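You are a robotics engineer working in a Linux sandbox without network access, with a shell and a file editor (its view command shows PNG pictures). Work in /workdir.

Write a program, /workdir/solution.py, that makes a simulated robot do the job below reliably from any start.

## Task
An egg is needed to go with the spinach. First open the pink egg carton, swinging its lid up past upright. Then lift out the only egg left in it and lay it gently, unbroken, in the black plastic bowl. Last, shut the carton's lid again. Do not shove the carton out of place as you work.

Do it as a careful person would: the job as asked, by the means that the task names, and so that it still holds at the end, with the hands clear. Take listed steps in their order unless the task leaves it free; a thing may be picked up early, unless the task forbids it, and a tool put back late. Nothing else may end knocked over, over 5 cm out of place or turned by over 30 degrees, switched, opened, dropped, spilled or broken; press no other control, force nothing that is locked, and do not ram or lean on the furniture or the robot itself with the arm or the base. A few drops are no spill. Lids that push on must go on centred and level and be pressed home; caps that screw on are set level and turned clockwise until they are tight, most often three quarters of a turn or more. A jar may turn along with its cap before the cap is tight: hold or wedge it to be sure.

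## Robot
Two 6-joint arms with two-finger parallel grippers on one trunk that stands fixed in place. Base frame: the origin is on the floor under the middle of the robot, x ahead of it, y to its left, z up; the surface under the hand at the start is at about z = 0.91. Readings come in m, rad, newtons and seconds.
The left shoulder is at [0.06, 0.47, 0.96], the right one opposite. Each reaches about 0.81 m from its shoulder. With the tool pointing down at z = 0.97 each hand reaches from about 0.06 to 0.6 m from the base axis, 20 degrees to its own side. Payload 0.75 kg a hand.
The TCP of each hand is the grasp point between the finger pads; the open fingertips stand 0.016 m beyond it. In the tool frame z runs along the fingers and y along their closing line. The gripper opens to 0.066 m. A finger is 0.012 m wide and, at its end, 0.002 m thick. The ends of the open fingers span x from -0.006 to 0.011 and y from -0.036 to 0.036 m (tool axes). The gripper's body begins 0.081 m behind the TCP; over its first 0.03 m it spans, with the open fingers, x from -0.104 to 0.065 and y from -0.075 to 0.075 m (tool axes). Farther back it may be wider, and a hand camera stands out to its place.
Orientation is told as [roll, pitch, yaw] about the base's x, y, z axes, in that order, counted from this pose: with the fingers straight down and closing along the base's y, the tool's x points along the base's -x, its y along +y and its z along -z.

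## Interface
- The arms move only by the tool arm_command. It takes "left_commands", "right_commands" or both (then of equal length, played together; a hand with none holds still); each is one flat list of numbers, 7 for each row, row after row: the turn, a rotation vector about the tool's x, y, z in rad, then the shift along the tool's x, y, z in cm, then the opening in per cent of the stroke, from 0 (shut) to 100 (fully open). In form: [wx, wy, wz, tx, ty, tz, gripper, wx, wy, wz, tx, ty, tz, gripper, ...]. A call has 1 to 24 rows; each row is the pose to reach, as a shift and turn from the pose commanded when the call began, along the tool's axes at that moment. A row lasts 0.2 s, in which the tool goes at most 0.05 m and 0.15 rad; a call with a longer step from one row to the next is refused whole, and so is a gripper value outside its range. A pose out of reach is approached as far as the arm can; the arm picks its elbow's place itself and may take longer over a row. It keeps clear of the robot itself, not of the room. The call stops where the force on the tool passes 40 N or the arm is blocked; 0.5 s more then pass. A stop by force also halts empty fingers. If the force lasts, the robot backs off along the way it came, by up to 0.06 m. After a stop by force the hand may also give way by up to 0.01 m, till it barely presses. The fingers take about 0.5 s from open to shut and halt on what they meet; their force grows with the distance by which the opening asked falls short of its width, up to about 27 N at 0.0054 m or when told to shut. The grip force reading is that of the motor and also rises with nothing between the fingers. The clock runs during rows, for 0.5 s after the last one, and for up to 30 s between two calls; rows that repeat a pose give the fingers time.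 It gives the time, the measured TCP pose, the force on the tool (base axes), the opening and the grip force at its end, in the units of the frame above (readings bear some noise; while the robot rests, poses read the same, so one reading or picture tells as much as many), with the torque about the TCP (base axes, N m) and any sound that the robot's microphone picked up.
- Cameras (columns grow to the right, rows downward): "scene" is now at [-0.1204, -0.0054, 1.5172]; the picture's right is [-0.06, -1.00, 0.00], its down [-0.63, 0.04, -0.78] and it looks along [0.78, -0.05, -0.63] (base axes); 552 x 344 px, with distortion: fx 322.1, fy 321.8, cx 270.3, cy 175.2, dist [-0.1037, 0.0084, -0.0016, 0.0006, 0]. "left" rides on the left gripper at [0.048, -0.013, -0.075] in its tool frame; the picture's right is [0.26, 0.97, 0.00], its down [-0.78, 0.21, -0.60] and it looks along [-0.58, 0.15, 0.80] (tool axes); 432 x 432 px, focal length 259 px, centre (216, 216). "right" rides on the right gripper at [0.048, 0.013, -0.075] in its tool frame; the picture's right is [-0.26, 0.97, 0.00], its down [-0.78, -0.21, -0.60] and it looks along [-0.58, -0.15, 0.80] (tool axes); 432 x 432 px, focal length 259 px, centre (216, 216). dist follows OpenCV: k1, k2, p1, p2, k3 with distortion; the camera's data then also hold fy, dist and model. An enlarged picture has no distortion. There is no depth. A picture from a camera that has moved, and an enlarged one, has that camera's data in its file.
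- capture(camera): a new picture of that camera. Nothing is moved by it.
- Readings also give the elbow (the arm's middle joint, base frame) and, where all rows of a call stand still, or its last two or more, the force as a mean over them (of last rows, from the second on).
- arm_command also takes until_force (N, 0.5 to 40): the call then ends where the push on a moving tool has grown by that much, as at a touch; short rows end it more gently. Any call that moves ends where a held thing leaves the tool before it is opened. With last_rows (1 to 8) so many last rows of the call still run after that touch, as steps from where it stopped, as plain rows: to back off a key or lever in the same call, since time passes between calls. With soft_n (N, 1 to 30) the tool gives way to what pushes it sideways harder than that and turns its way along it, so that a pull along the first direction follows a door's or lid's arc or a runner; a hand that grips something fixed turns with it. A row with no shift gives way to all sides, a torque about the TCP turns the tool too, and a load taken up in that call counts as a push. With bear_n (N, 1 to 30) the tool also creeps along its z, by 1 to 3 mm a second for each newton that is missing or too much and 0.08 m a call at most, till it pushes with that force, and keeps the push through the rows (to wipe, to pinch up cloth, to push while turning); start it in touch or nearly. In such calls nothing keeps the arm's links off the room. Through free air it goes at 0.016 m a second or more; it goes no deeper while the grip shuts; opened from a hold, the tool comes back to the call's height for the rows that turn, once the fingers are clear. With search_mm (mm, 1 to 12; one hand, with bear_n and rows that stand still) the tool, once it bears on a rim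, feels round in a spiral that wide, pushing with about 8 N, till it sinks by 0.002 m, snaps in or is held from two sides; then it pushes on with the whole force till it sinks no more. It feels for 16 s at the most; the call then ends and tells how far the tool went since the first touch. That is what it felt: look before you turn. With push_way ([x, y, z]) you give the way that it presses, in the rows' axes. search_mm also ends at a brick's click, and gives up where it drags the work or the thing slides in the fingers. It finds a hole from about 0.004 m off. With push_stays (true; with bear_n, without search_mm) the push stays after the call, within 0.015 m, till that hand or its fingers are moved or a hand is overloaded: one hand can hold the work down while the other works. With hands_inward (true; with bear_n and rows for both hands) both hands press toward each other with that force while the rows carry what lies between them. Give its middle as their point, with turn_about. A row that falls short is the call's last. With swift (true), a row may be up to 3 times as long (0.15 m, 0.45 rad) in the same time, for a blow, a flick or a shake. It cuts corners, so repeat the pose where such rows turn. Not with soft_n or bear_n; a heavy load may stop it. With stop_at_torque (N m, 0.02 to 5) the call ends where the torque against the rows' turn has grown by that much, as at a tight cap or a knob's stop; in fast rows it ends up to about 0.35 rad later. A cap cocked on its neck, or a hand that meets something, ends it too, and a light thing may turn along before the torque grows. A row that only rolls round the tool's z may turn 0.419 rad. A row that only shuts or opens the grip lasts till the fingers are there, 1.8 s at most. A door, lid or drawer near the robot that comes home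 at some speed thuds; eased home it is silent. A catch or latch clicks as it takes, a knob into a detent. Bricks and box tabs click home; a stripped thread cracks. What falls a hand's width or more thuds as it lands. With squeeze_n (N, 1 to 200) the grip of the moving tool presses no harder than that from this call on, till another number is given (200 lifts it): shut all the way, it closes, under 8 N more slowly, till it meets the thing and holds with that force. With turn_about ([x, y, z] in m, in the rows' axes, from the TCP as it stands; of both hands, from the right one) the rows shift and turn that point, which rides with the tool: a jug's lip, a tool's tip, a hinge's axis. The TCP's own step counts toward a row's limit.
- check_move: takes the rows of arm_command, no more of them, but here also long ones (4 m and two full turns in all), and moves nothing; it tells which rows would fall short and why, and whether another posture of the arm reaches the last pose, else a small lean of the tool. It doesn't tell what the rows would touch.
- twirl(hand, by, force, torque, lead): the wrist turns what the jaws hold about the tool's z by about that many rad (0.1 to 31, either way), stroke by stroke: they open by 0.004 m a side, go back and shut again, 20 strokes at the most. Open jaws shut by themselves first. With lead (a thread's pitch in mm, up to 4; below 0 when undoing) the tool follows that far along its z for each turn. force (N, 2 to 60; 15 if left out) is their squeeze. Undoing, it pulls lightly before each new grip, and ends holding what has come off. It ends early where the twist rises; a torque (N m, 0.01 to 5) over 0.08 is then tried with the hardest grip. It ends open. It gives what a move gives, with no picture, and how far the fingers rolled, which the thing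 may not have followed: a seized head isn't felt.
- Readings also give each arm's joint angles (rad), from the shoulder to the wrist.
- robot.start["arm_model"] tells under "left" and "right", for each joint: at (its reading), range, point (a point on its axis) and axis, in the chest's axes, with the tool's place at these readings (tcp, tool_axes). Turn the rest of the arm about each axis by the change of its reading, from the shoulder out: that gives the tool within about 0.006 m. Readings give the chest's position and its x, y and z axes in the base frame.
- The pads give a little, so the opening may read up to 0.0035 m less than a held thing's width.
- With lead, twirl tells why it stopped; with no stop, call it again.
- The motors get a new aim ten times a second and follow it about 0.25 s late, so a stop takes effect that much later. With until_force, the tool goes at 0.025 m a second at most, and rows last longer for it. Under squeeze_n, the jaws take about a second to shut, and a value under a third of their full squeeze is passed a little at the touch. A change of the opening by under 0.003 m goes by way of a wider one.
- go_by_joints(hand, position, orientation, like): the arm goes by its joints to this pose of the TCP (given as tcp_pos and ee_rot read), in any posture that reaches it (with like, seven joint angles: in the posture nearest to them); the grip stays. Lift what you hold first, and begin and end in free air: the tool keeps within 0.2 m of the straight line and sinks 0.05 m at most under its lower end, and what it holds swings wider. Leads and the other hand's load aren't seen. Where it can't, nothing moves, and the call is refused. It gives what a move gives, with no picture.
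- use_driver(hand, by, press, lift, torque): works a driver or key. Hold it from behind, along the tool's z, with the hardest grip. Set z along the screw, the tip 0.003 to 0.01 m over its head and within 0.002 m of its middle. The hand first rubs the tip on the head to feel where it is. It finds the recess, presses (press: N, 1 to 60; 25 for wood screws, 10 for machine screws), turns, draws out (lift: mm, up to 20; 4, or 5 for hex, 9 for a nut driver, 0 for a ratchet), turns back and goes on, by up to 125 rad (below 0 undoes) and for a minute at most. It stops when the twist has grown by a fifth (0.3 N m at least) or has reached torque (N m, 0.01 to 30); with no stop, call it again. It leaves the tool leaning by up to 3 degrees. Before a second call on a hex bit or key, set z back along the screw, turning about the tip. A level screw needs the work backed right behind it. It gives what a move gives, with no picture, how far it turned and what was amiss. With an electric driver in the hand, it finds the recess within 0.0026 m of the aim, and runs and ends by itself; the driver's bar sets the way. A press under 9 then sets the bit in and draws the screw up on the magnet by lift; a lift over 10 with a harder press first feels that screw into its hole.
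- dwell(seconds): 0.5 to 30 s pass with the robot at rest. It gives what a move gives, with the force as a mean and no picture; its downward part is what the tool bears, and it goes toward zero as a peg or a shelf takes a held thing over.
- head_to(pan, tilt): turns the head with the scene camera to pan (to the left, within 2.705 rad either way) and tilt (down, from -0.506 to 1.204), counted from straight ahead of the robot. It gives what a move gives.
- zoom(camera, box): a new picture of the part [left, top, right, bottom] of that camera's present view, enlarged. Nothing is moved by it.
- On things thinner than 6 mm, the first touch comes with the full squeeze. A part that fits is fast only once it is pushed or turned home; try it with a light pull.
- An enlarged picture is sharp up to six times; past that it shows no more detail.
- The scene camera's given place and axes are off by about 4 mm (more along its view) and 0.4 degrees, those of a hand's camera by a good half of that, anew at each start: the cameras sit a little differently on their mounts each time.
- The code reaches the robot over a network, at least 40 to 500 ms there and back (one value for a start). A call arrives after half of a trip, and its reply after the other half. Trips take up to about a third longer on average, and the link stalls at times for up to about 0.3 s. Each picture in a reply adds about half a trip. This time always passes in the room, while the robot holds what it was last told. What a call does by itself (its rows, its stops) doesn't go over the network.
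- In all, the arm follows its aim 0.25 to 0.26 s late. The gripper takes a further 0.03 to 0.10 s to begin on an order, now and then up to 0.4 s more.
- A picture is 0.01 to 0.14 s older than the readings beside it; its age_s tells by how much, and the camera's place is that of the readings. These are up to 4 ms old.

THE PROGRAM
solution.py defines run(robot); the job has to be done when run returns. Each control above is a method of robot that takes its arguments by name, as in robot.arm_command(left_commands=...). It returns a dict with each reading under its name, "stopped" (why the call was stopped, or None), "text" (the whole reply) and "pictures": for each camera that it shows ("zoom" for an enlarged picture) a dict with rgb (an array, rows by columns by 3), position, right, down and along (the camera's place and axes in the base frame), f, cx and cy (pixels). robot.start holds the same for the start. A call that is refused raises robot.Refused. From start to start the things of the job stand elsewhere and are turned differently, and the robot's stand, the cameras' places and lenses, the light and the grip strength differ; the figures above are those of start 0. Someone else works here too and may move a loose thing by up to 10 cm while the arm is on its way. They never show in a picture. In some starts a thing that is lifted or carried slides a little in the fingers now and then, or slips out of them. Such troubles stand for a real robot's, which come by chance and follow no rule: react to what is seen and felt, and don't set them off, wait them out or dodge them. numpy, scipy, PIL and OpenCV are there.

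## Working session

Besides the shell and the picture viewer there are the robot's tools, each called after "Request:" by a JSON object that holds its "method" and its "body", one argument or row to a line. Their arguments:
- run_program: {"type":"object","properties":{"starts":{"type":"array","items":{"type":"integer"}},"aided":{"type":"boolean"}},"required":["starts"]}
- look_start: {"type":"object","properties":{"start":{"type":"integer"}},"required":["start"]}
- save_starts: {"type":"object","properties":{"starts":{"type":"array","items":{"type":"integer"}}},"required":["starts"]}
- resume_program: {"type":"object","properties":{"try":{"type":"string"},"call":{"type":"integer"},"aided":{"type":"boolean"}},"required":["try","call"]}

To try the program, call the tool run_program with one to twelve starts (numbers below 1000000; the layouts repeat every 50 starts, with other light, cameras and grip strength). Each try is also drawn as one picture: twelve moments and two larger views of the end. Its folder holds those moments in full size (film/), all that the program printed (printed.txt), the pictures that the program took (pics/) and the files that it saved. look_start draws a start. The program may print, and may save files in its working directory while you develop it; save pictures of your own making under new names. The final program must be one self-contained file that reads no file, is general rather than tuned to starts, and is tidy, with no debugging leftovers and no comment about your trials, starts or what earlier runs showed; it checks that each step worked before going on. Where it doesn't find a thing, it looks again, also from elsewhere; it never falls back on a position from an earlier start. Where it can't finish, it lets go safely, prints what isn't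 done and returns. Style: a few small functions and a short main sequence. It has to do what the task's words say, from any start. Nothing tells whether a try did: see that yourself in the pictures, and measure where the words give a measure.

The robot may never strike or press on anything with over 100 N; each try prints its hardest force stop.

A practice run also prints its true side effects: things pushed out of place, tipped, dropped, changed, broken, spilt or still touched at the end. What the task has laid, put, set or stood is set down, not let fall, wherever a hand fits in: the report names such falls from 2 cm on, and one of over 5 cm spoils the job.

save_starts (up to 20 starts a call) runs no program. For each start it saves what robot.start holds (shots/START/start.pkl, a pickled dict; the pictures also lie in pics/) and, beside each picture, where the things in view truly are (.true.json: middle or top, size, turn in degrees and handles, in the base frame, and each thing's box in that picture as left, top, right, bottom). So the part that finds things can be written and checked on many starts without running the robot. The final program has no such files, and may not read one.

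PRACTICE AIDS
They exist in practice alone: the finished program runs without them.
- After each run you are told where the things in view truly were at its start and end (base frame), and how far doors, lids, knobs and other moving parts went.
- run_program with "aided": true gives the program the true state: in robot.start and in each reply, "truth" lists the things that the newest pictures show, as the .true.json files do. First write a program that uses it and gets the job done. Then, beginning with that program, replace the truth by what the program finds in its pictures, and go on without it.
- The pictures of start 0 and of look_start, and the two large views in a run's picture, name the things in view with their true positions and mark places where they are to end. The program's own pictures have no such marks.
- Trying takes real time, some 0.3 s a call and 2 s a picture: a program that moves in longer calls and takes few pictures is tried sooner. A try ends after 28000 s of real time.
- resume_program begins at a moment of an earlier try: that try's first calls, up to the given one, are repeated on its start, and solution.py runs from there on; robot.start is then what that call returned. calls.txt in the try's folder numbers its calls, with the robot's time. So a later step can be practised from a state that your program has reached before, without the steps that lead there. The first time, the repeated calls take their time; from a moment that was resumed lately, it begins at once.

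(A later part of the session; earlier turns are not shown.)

Request:
{"method": "run_program", "body": {
  "starts": [38,39,40,41,42,43,44,45,46,47,48,49],
  "aided": false
}}

```text
start 38: the program ran to its end; ended at 236 s after 118 calls; force stops 0; side effects: none; picture: runs/040_start38/film.png
truly, at the start (base frame, m): egg carton lid middle [0.553, -0.22, 0.979], turned to 6.8 degrees (shut 0.0, open 165.0); black plastic bowl middle [0.491, 0.044, 0.939], turned 52.0 degrees; egg carton middle [0.55, -0.22, 0.93], turned -90.0 degrees
truly, at the end (base frame, m): egg carton lid middle [0.549, -0.217, 0.973], turned to -0.0 degrees (shut 0.0, open 165.0); egg middle [0.504, 0.029, 0.933], turned -132.0 degrees; black plastic bowl middle [0.493, 0.044, 0.939], turned 52.0 degrees; spinach leaf middle [0.672, -0.567, 0.979], turned 10.0 degrees; egg carton middle [0.549, -0.217, 0.93], turned -89.0 degrees; spinach leaf middle [0.679, -0.58, 0.98], turned -169.0 degrees; spinach leaf middle [0.689, -0.54, 0.971], turned -47.0 degrees; spinach leaf middle [0.693, -0.529, 0.977], turned -42.0 degrees
truly, parts that move: egg carton lid turns from 0 (shut) to 165 (open) degrees: 6.8 at the start, -0 to 104.3 on the way, -0 at the end; seasoning jar flip lid turns from 0 (shut) to 150 (open) degrees: -0 at the start, -0 to -0 on the way, -0 at the end
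Done: the egg lies in the bowl and the carton is shut.

start 39: the program ran to its end; ended at 238 s after 116 calls; force stops 0; side effects: none; picture: runs/040_start39/film.png
truly, at the start (base frame, m): egg carton lid middle [0.553, -0.17, 0.979], turned to 6.8 degrees (shut 0.0, open 165.0); black plastic bowl middle [0.413, 0.103, 0.939], turned -163.0 degrees; egg carton middle [0.55, -0.17, 0.93], turned -90.0 degrees
truly, at the end (base frame, m): egg carton lid middle [0.55, -0.168, 0.973], turned to -0.0 degrees (shut 0.0, open 165.0); egg middle [0.414, 0.109, 0.934], turned -124.0 degrees; black plastic bowl middle [0.413, 0.103, 0.939], turned -163.0 degrees; spinach leaf middle [0.672, -0.517, 0.979], turned 10.0 degrees; spinach leaf middle [0.679, -0.531, 0.98], turned -169.0 degrees; spinach leaf middle [0.68, -0.562, 0.974], turned -140.0 degrees; spinach leaf middle [0.689, -0.49, 0.971], turned -47.0 degrees; spinach leaf middle [0.693, -0.48, 0.977], turned -42.0 degrees
truly, parts that move: egg carton lid turns from 0 (shut) to 165 (open) degrees: 6.8 at the start, -0 to 104.9 on the way, -0 at the end; seasoning jar flip lid turns from 0 (shut) to 150 (open) degrees: -0 at the start, -0 to -0 on the way, -0 at the end
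Done: the egg lies in the bowl and the carton is shut.

start 40: the program ran to its end; ended at 254 s after 107 calls; force stops 0; side effects: none; picture: runs/040_start40/film.png
truly, at the start (base frame, m): egg carton lid middle [0.503, -0.17, 0.979], turned to 6.8 degrees (shut 0.0, open 165.0); black plastic bowl middle [0.439, 0.158, 0.939], turned 145.0 degrees; egg carton middle [0.5, -0.17, 0.93], turned -90.0 degrees; spinach leaf middle [0.646, 0.322, 0.918], turned -69.0 degrees
truly, at the end (base frame, m): egg carton lid middle [0.504, -0.17, 0.973], turned to -0.0 degrees (shut 0.0, open 165.0); egg middle [0.442, 0.163, 0.934], turned -124.0 degrees; black plastic bowl middle [0.439, 0.158, 0.939], turned 145.0 degrees; spinach leaf middle [0.622, -0.517, 0.979], turned 10.0 degrees; spinach leaf middle [0.629, -0.531, 0.98], turned -169.0 degrees; spinach leaf middle [0.639, -0.49, 0.971], turned -47.0 degrees; spinach leaf middle [0.63, -0.562, 0.974], turned -140.0 degrees; spinach leaf middle [0.643, -0.48, 0.977], turned -42.0 degrees; spinach leaf middle [0.667, -0.459, 0.973], turned 107.0 degrees; spinach leaf middle [0.668, -0.465, 0.975], turned 104.0 degrees; spinach leaf middle [0.654, -0.59, 0.972], turned -126.0 degrees; spinach leaf middle [0.662, -0.586, 0.973], turned -133.0 degrees; spinach leaf middle [0.679, -0.514, 0.971], turned -22.0 degrees; spinach leaf middle [0.686, -0.547, 0.982], turned 121.0 degrees; spinach leaf middle [0.685, -0.55, 0.987], turned 29.0 degrees; spinach leaf middle [0.686, -0.532, 0.98], turned -57.0 degrees
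truly, parts that move: egg carton lid turns from 0 (shut) to 165 (open) degrees: 6.8 at the start, -0 to 104.3 on the way, -0 at the end; seasoning jar flip lid turns from 0 (shut) to 150 (open) degrees: -0 at the start, -0 to -0 on the way, -0 at the end
Done: the egg lies in the bowl and the carton is shut.

start 41: the program ran to its end; ended at 242 s after 116 calls; force stops 0; side effects: none; picture: runs/040_start41/film.png
truly, at the start (base frame, m): egg carton lid middle [0.503, -0.17, 0.979], turned to 6.8 degrees (shut 0.0, open 165.0); black plastic bowl middle [0.527, 0.092, 0.939], turned -1.0 degrees; egg carton middle [0.5, -0.17, 0.93], turned -90.0 degrees; spinach leaf middle [0.646, 0.322, 0.918], turned -69.0 degrees
truly, at the end (base frame, m): egg carton lid middle [0.497, -0.17, 0.973], turned to -0.0 degrees (shut 0.0, open 165.0); egg middle [0.536, 0.092, 0.934], turned -121.0 degrees; black plastic bowl middle [0.526, 0.093, 0.939], turned -1.0 degrees; spinach leaf middle [0.622, -0.517, 0.979], turned 10.0 degrees; spinach leaf middle [0.629, -0.53, 0.98], turned -169.0 degrees; spinach leaf middle [0.639, -0.49, 0.971], turned -47.0 degrees; spinach leaf middle [0.63, -0.562, 0.974], turned -140.0 degrees; spinach leaf middle [0.643, -0.479, 0.977], turned -42.0 degrees; spinach leaf middle [0.667, -0.458, 0.973], turned 107.0 degrees; spinach leaf middle [0.668, -0.465, 0.975], turned 104.0 degrees; spinach leaf middle [0.654, -0.59, 0.972], turned -126.0 degrees; spinach leaf middle [0.662, -0.586, 0.973], turned -133.0 degrees; spinach leaf middle [0.679, -0.514, 0.971], turned -22.0 degrees; spinach leaf middle [0.686, -0.547, 0.982], turned 121.0 degrees; spinach leaf middle [0.685, -0.55, 0.987], turned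 29.0 degrees; egg carton middle [0.497, -0.17, 0.93], turned -90.0 degrees
truly, parts that move: egg carton lid turns from 0 (shut) to 165 (open) degrees: 6.8 at the start, -0 to 104.8 on the way, -0 at the end; seasoning jar flip lid turns from 0 (shut) to 150 (open) degrees: -0 at the start, -0 to -0 on the way, -0 at the end
Done: the egg lies in the bowl and the carton is shut.

start 42: the program ran to its end; ended at 232 s after 117 calls; force stops 0; side effects: none; picture: runs/040_start42/film.png
truly, at the start (base frame, m): egg carton lid middle [0.503, -0.17, 0.979], turned to 6.8 degrees (shut 0.0, open 165.0); black plastic bowl middle [0.476, 0.083, 0.939], turned -19.0 degrees; egg carton middle [0.5, -0.17, 0.93], turned -90.0 degrees; spinach leaf middle [0.646, 0.322, 0.918], turned -69.0 degrees
truly, at the end (base frame, m): egg carton lid middle [0.499, -0.169, 0.973], turned to -0.0 degrees (shut 0.0, open 165.0); egg middle [0.481, 0.09, 0.934], turned -125.0 degrees; black plastic bowl middle [0.476, 0.083, 0.939], turned -19.0 degrees; spinach leaf middle [0.622, -0.517, 0.979], turned 10.0 degrees; spinach leaf middle [0.629, -0.53, 0.98], turned -169.0 degrees; spinach leaf middle [0.639, -0.49, 0.971], turned -47.0 degrees; spinach leaf middle [0.63, -0.562, 0.974], turned -140.0 degrees; spinach leaf middle [0.643, -0.479, 0.977], turned -42.0 degrees; spinach leaf middle [0.642, -0.574, 0.967], turned -154.0 degrees; spinach leaf middle [0.667, -0.458, 0.973], turned 107.0 degrees; spinach leaf middle [0.668, -0.465, 0.975], turned 104.0 degrees; spinach leaf middle [0.654, -0.59, 0.972], turned -126.0 degrees; spinach leaf middle [0.662, -0.586, 0.973], turned -133.0 degrees; spinach leaf middle [0.679, -0.514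, 0.971], turned -22.0 degrees; spinach leaf middle [0.686, -0.547, 0.982], turned 121.0 degrees; spinach leaf middle [0.685, -0.55, 0.987], turned 29.0 degrees
truly, parts that move: egg carton lid turns from 0 (shut) to 165 (open) degrees: 6.8 at the start, -0 to 102.8 on the way, -0 at the end; seasoning jar flip lid turns from 0 (shut) to 150 (open) degrees: -0 at the start, -0 to -0 on the way, -0 at the end
Done: the egg lies in the bowl and the carton is shut.

start 43: the program ran to its end; ended at 193 s after 100 calls; force stops 0; side effects: none; picture: runs/040_start43/film.png
truly, at the start (base frame, m): egg carton lid middle [0.453, -0.22, 0.979], turned to 6.8 degrees (shut 0.0, open 165.0); black plastic bowl middle [0.387, 0.042, 0.939], turned 161.0 degrees; egg carton middle [0.45, -0.22, 0.93], turned -90.0 degrees; spinach leaf middle [0.593, -0.529, 0.977], turned -42.0 degrees; spinach leaf middle [0.617, -0.508, 0.973], turned 107.0 degrees; spinach leaf middle [0.618, -0.515, 0.975], turned 104.0 degrees; spinach leaf middle [0.657, -0.503, 0.973], turned 84.0 degrees; spinach leaf middle [0.596, 0.272, 0.918], turned -69.0 degrees; spinach leaf middle [0.647, -0.506, 0.964], turned -108.0 degrees; spinach leaf middle [0.664, -0.506, 0.979], turned 80.0 degrees; spinach leaf middle [0.58, -0.612, 0.974], turned -140.0 degrees; spinach leaf middle [0.629, -0.564, 0.971], turned -22.0 degrees
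truly, at the end (base frame, m): egg carton lid middle [0.448, -0.216, 0.973], turned to -0.0 degrees (shut 0.0, open 165.0); egg middle [0.387, 0.05, 0.939], turned -79.0 degrees; black plastic bowl middle [0.387, 0.042, 0.939], turned 161.0 degrees; spinach leaf middle [0.572, -0.567, 0.979], turned 10.0 degrees; spinach leaf middle [0.579, -0.58, 0.98], turned -169.0 degrees; spinach leaf middle [0.593, -0.529, 0.977], turned -42.0 degrees; spinach leaf middle [0.589, -0.54, 0.971], turned -47.0 degrees; spinach leaf middle [0.58, -0.612, 0.974], turned -140.0 degrees; spinach leaf middle [0.617, -0.508, 0.973], turned 107.0 degrees; spinach leaf middle [0.618, -0.515, 0.975], turned 104.0 degrees; egg carton middle [0.448, -0.216, 0.93], turned -89.0 degrees; spinach leaf middle [0.592, -0.624, 0.967], turned -154.0 degrees; spinach leaf middle [0.629, -0.564, 0.971], turned -22.0 degrees; spinach leaf middle [0.604, -0.64, 0.972], turned -126.0 degrees; spinach leaf middle [0.636, -0.597, 0.982], turned 121.0 degrees; spinach leaf middle [0.636, -0.582, 0.98], turned -57.0 degrees
truly, parts that move: egg carton lid turns from 0 (shut) to 165 (open) degrees: 6.8 at the start, -0 to 105.3 on the way, -0 at the end; seasoning jar flip lid turns from 0 (shut) to 150 (open) degrees: -0 at the start, -0 to -0 on the way, -0 at the end
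Done: the egg lies in the bowl and the carton is shut.

start 44: the program ran to its end; ended at 201 s after 99 calls; force stops 0; side effects: none; picture: runs/040_start44/film.png
truly, at the start (base frame, m): egg carton lid middle [0.553, -0.22, 0.979], turned to 6.8 degrees (shut 0.0, open 165.0); black plastic bowl middle [0.403, -0.036, 0.939], turned -84.0 degrees; egg carton middle [0.55, -0.22, 0.93], turned -90.0 degrees
truly, at the end (base frame, m): egg carton lid middle [0.548, -0.219, 0.973], turned to -0.0 degrees (shut 0.0, open 165.0); egg middle [0.377, -0.051, 0.934], turned -56.0 degrees; black plastic bowl middle [0.397, -0.04, 0.939], turned -84.0 degrees; spinach leaf middle [0.672, -0.567, 0.979], turned 10.0 degrees; egg carton middle [0.548, -0.219, 0.93], turned -90.0 degrees; spinach leaf middle [0.679, -0.581, 0.98], turned -169.0 degrees; spinach leaf middle [0.689, -0.54, 0.971], turned -47.0 degrees; spinach leaf middle [0.693, -0.53, 0.977], turned -42.0 degrees
truly, parts that move: egg carton lid turns from 0 (shut) to 165 (open) degrees: 6.8 at the start, -0 to 104.9 on the way, -0 at the end; seasoning jar flip lid turns from 0 (shut) to 150 (open) degrees: -0 at the start, -0 to -0 on the way, -0 at the end
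Done: the egg lies in the bowl and the carton is shut.

start 45: the program ran to its end; ended at 256 s after 116 calls; force stops 0; side effects: none; picture: runs/040_start45/film.png
truly, at the start (base frame, m): egg carton lid middle [0.603, -0.17, 0.979], turned to 6.8 degrees (shut 0.0, open 165.0); black plastic bowl middle [0.508, 0.108, 0.939], turned 52.0 degrees; egg carton middle [0.6, -0.17, 0.93], turned -90.0 degrees
truly, at the end (base frame, m): egg carton lid middle [0.602, -0.164, 0.973], turned to -0.0 degrees (shut 0.0, open 165.0); egg middle [0.52, 0.105, 0.934], turned -105.0 degrees; black plastic bowl middle [0.508, 0.108, 0.939], turned 53.0 degrees
truly, parts that move: egg carton lid turns from 0 (shut) to 165 (open) degrees: 6.8 at the start, -0 to 104.4 on the way, -0 at the end; seasoning jar flip lid turns from 0 (shut) to 150 (open) degrees: -0 at the start, -0 to -0 on the way, -0 at the end
Done: the egg lies in the bowl and the carton is shut.

start 46: the program ran to its end; ended at 238 s after 113 calls; force stops 0; side effects: none; picture: runs/040_start46/film.png
truly, at the start (base frame, m): egg carton lid middle [0.503, -0.17, 0.979], turned to 6.8 degrees (shut 0.0, open 165.0); black plastic bowl middle [0.362, 0.18, 0.939], turned 0.0 degrees; egg carton middle [0.5, -0.17, 0.93], turned -90.0 degrees
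truly, at the end (base frame, m): egg carton lid middle [0.5, -0.172, 0.973], turned to -0.0 degrees (shut 0.0, open 165.0); egg middle [0.362, 0.188, 0.934], turned -130.0 degrees; black plastic bowl middle [0.362, 0.18, 0.939], turned 0.0 degrees; spinach leaf middle [0.622, -0.517, 0.979], turned 10.0 degrees; spinach leaf middle [0.629, -0.531, 0.98], turned -169.0 degrees; spinach leaf middle [0.639, -0.49, 0.971], turned -47.0 degrees; spinach leaf middle [0.63, -0.562, 0.974], turned -140.0 degrees; spinach leaf middle [0.643, -0.48, 0.977], turned -42.0 degrees; spinach leaf middle [0.667, -0.459, 0.973], turned 107.0 degrees; spinach leaf middle [0.668, -0.465, 0.975], turned 104.0 degrees; spinach leaf middle [0.654, -0.59, 0.972], turned -126.0 degrees; spinach leaf middle [0.662, -0.586, 0.973], turned -133.0 degrees; spinach leaf middle [0.679, -0.514, 0.971], turned -22.0 degrees; spinach leaf middle [0.686, -0.547, 0.982], turned 121.0 degrees; spinach leaf middle [0.685, -0.55, 0.987], turned 29.0 degrees; egg carton middle [0.5, -0.172, 0.93], turned -89.0 degrees
truly, parts that move: egg carton lid turns from 0 (shut) to 165 (open) degrees: 6.8 at the start, -0 to 104.3 on the way, -0 at the end; seasoning jar flip lid turns from 0 (shut) to 150 (open) degrees: -0 at the start, -0 to -0 on the way, -0 at the end
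Done: the egg lies in the bowl and the carton is shut.

start 47: the program ran to its end; ended at 236 s after 118 calls; force stops 0; side effects: none; picture: runs/040_start47/film.png
truly, at the start (base frame, m): egg carton lid middle [0.553, -0.17, 0.979], turned to 6.8 degrees (shut 0.0, open 165.0); black plastic bowl middle [0.499, 0.152, 0.939], turned 155.0 degrees; egg carton middle [0.55, -0.17, 0.93], turned -90.0 degrees
truly, at the end (base frame, m): egg carton lid middle [0.549, -0.17, 0.973], turned to -0.0 degrees (shut 0.0, open 165.0); egg middle [0.506, 0.153, 0.934], turned -116.0 degrees; black plastic bowl middle [0.499, 0.152, 0.939], turned 155.0 degrees; spinach leaf middle [0.672, -0.517, 0.979], turned 10.0 degrees; spinach leaf middle [0.679, -0.53, 0.98], turned -169.0 degrees; spinach leaf middle [0.68, -0.562, 0.974], turned -140.0 degrees; spinach leaf middle [0.689, -0.49, 0.971], turned -47.0 degrees; spinach leaf middle [0.693, -0.479, 0.977], turned -42.0 degrees
truly, parts that move: egg carton lid turns from 0 (shut) to 165 (open) degrees: 6.8 at the start, -0 to 105.5 on the way, -0 at the end; seasoning jar flip lid turns from 0 (shut) to 150 (open) degrees: -0 at the start, -0 to -0 on the way, -0 at the end
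Done: the egg lies in the bowl and the carton is shut.

start 48: the program ran to its end; ended at 240 s after 111 calls; force stops 0; side effects: none; picture: runs/040_start48/film.png
truly, at the start (base frame, m): egg carton lid middle [0.503, -0.17, 0.979], turned to 6.8 degrees (shut 0.0, open 165.0); black plastic bowl middle [0.51, 0.064, 0.939], turned -90.0 degrees; egg carton middle [0.5, -0.17, 0.93], turned -90.0 degrees; spinach leaf middle [0.646, 0.322, 0.918], turned -69.0 degrees
truly, at the end (base frame, m): egg carton lid middle [0.497, -0.17, 0.973], turned to -0.0 degrees (shut 0.0, open 165.0); egg middle [0.527, 0.065, 0.933], turned -126.0 degrees; black plastic bowl middle [0.508, 0.073, 0.939], turned -89.0 degrees; spinach leaf middle [0.622, -0.517, 0.979], turned 10.0 degrees; spinach leaf middle [0.629, -0.53, 0.98], turned -169.0 degrees; spinach leaf middle [0.639, -0.49, 0.971], turned -47.0 degrees; spinach leaf middle [0.63, -0.562, 0.974], turned -140.0 degrees; spinach leaf middle [0.643, -0.479, 0.977], turned -42.0 degrees; spinach leaf middle [0.667, -0.458, 0.973], turned 107.0 degrees; spinach leaf middle [0.668, -0.465, 0.975], turned 104.0 degrees; spinach leaf middle [0.654, -0.59, 0.972], turned -126.0 degrees; spinach leaf middle [0.662, -0.586, 0.973], turned -133.0 degrees; spinach leaf middle [0.679, -0.514, 0.971], turned -22.0 degrees; egg carton middle [0.497, -0.17, 0.93], turned -88.0 degrees; spinach leaf middle [0.686, -0.547, 0.982], turned 121.0 degrees; spinach leaf middle [0.685, -0.55, 0.987], turned 29.0 degrees
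truly, parts that move: egg carton lid turns from 0 (shut) to 165 (open) degrees: 6.8 at the start, -0 to 103.9 on the way, -0 at the end; seasoning jar flip lid turns from 0 (shut) to 150 (open) degrees: -0 at the start, -0 to -0 on the way, -0 at the end
Done: the egg lies in the bowl and the carton is shut.

start 49: the program ran to its end; ended at 262 s after 116 calls; force stops 0; side effects: none; picture: runs/040_start49/film.png
truly, at the start (base frame, m): egg carton lid middle [0.603, -0.17, 0.979], turned to 6.8 degrees (shut 0.0, open 165.0); black plastic bowl middle [0.495, 0.087, 0.939], turned 80.0 degrees; egg carton middle [0.6, -0.17, 0.93], turned -90.0 degrees
truly, at the end (base frame, m): egg carton lid middle [0.601, -0.167, 0.973], turned to -0.0 degrees (shut 0.0, open 165.0); egg middle [0.507, 0.081, 0.934], turned -112.0 degrees; black plastic bowl middle [0.495, 0.087, 0.939], turned 80.0 degrees
truly, parts that move: egg carton lid turns from 0 (shut) to 165 (open) degrees: 6.8 at the start, -0 to 104.2 on the way, -0 at the end; seasoning jar flip lid turns from 0 (shut) to 150 (open) degrees: -0 at the start, -0 to -0 on the way, -0 at the end
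Done: the egg lies in the bowl and the carton is shut.
```

View /workdir/runs/040_start48/film.png

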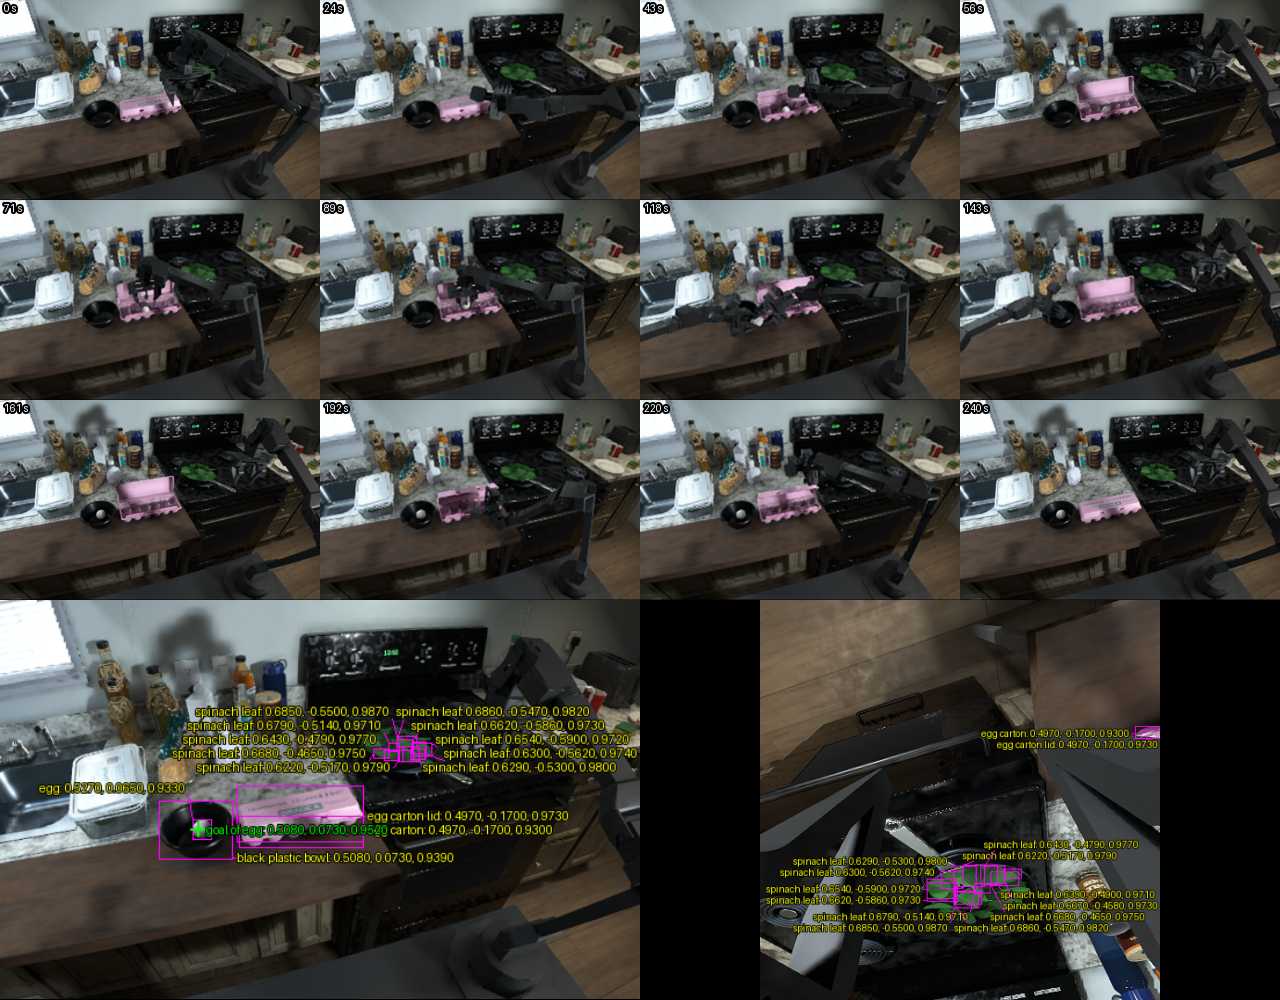

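View /workdir/runs/040_start43/film.png

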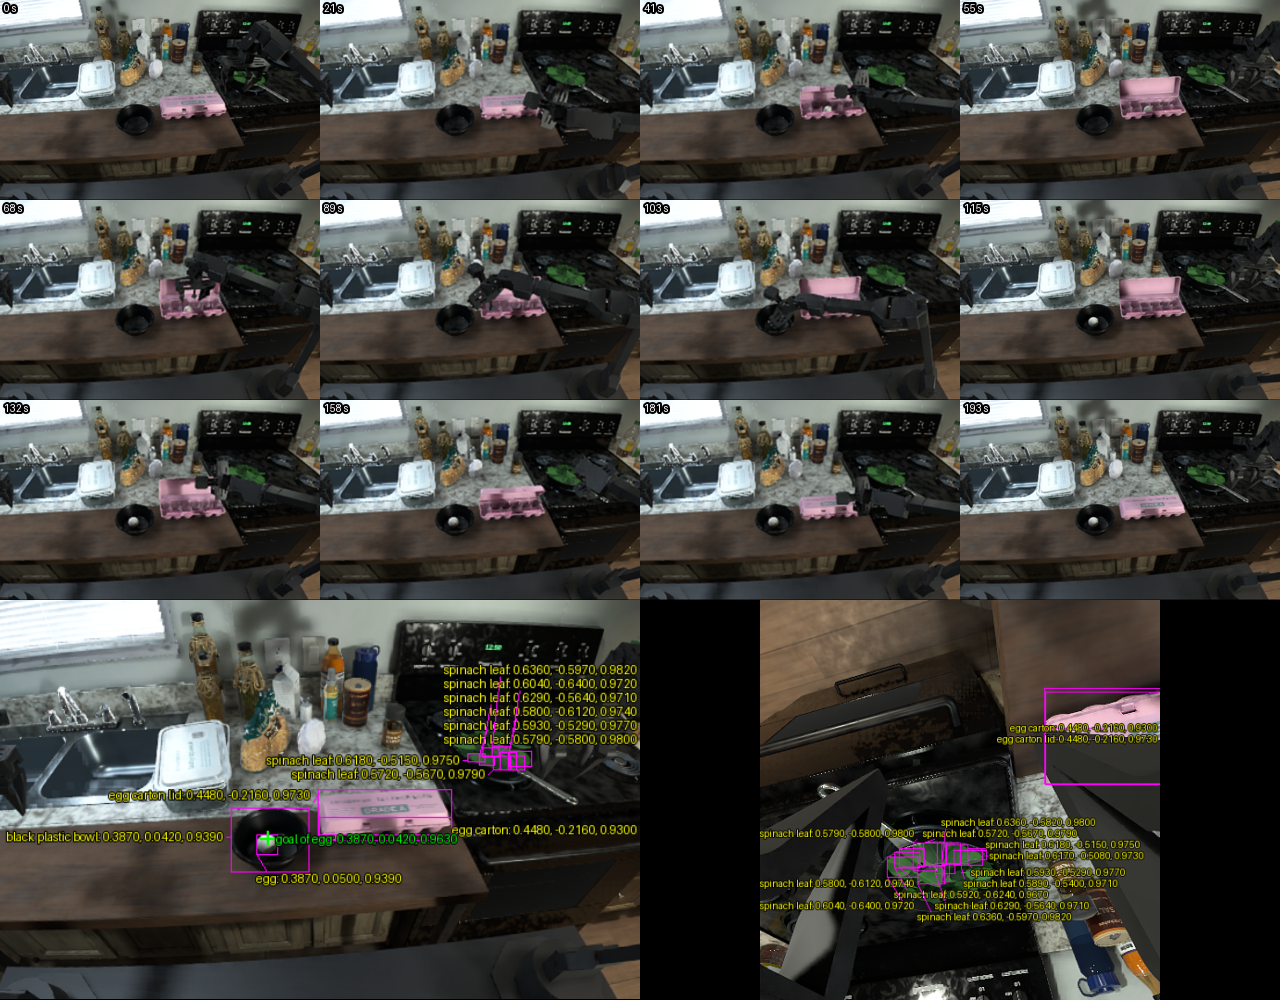

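```bash
cd /workdir && cat runs/040_start*/printed.txt | sort | uniq -c; cmp solution.py dev/final_v2.py && echo same; ls runs/040_start48 runs/040_start48/film; head -5 runs/040_start48/calls.txt; grep -il "thud\|crack" runs/040_start*/calls.txt
```

```text
     12 Done: the egg lies in the bowl and the carton is shut.
same
runs/040_start48:
calls.txt
film
film.png
pics
printed.txt
solution.py

runs/040_start48/film:
00_0s.png
01_24s.png
02_43s.png
03_56s.png
04_71s.png
05_89s.png
06_118s.png
07_143s.png
08_161s.png
09_192s.png
10_220s.png
11_240s.png
1 4.0 s arm_command
2 4.3 s capture
3 5.0 s zoom
4 7.8 s zoom
5 8.2 s zoom
```

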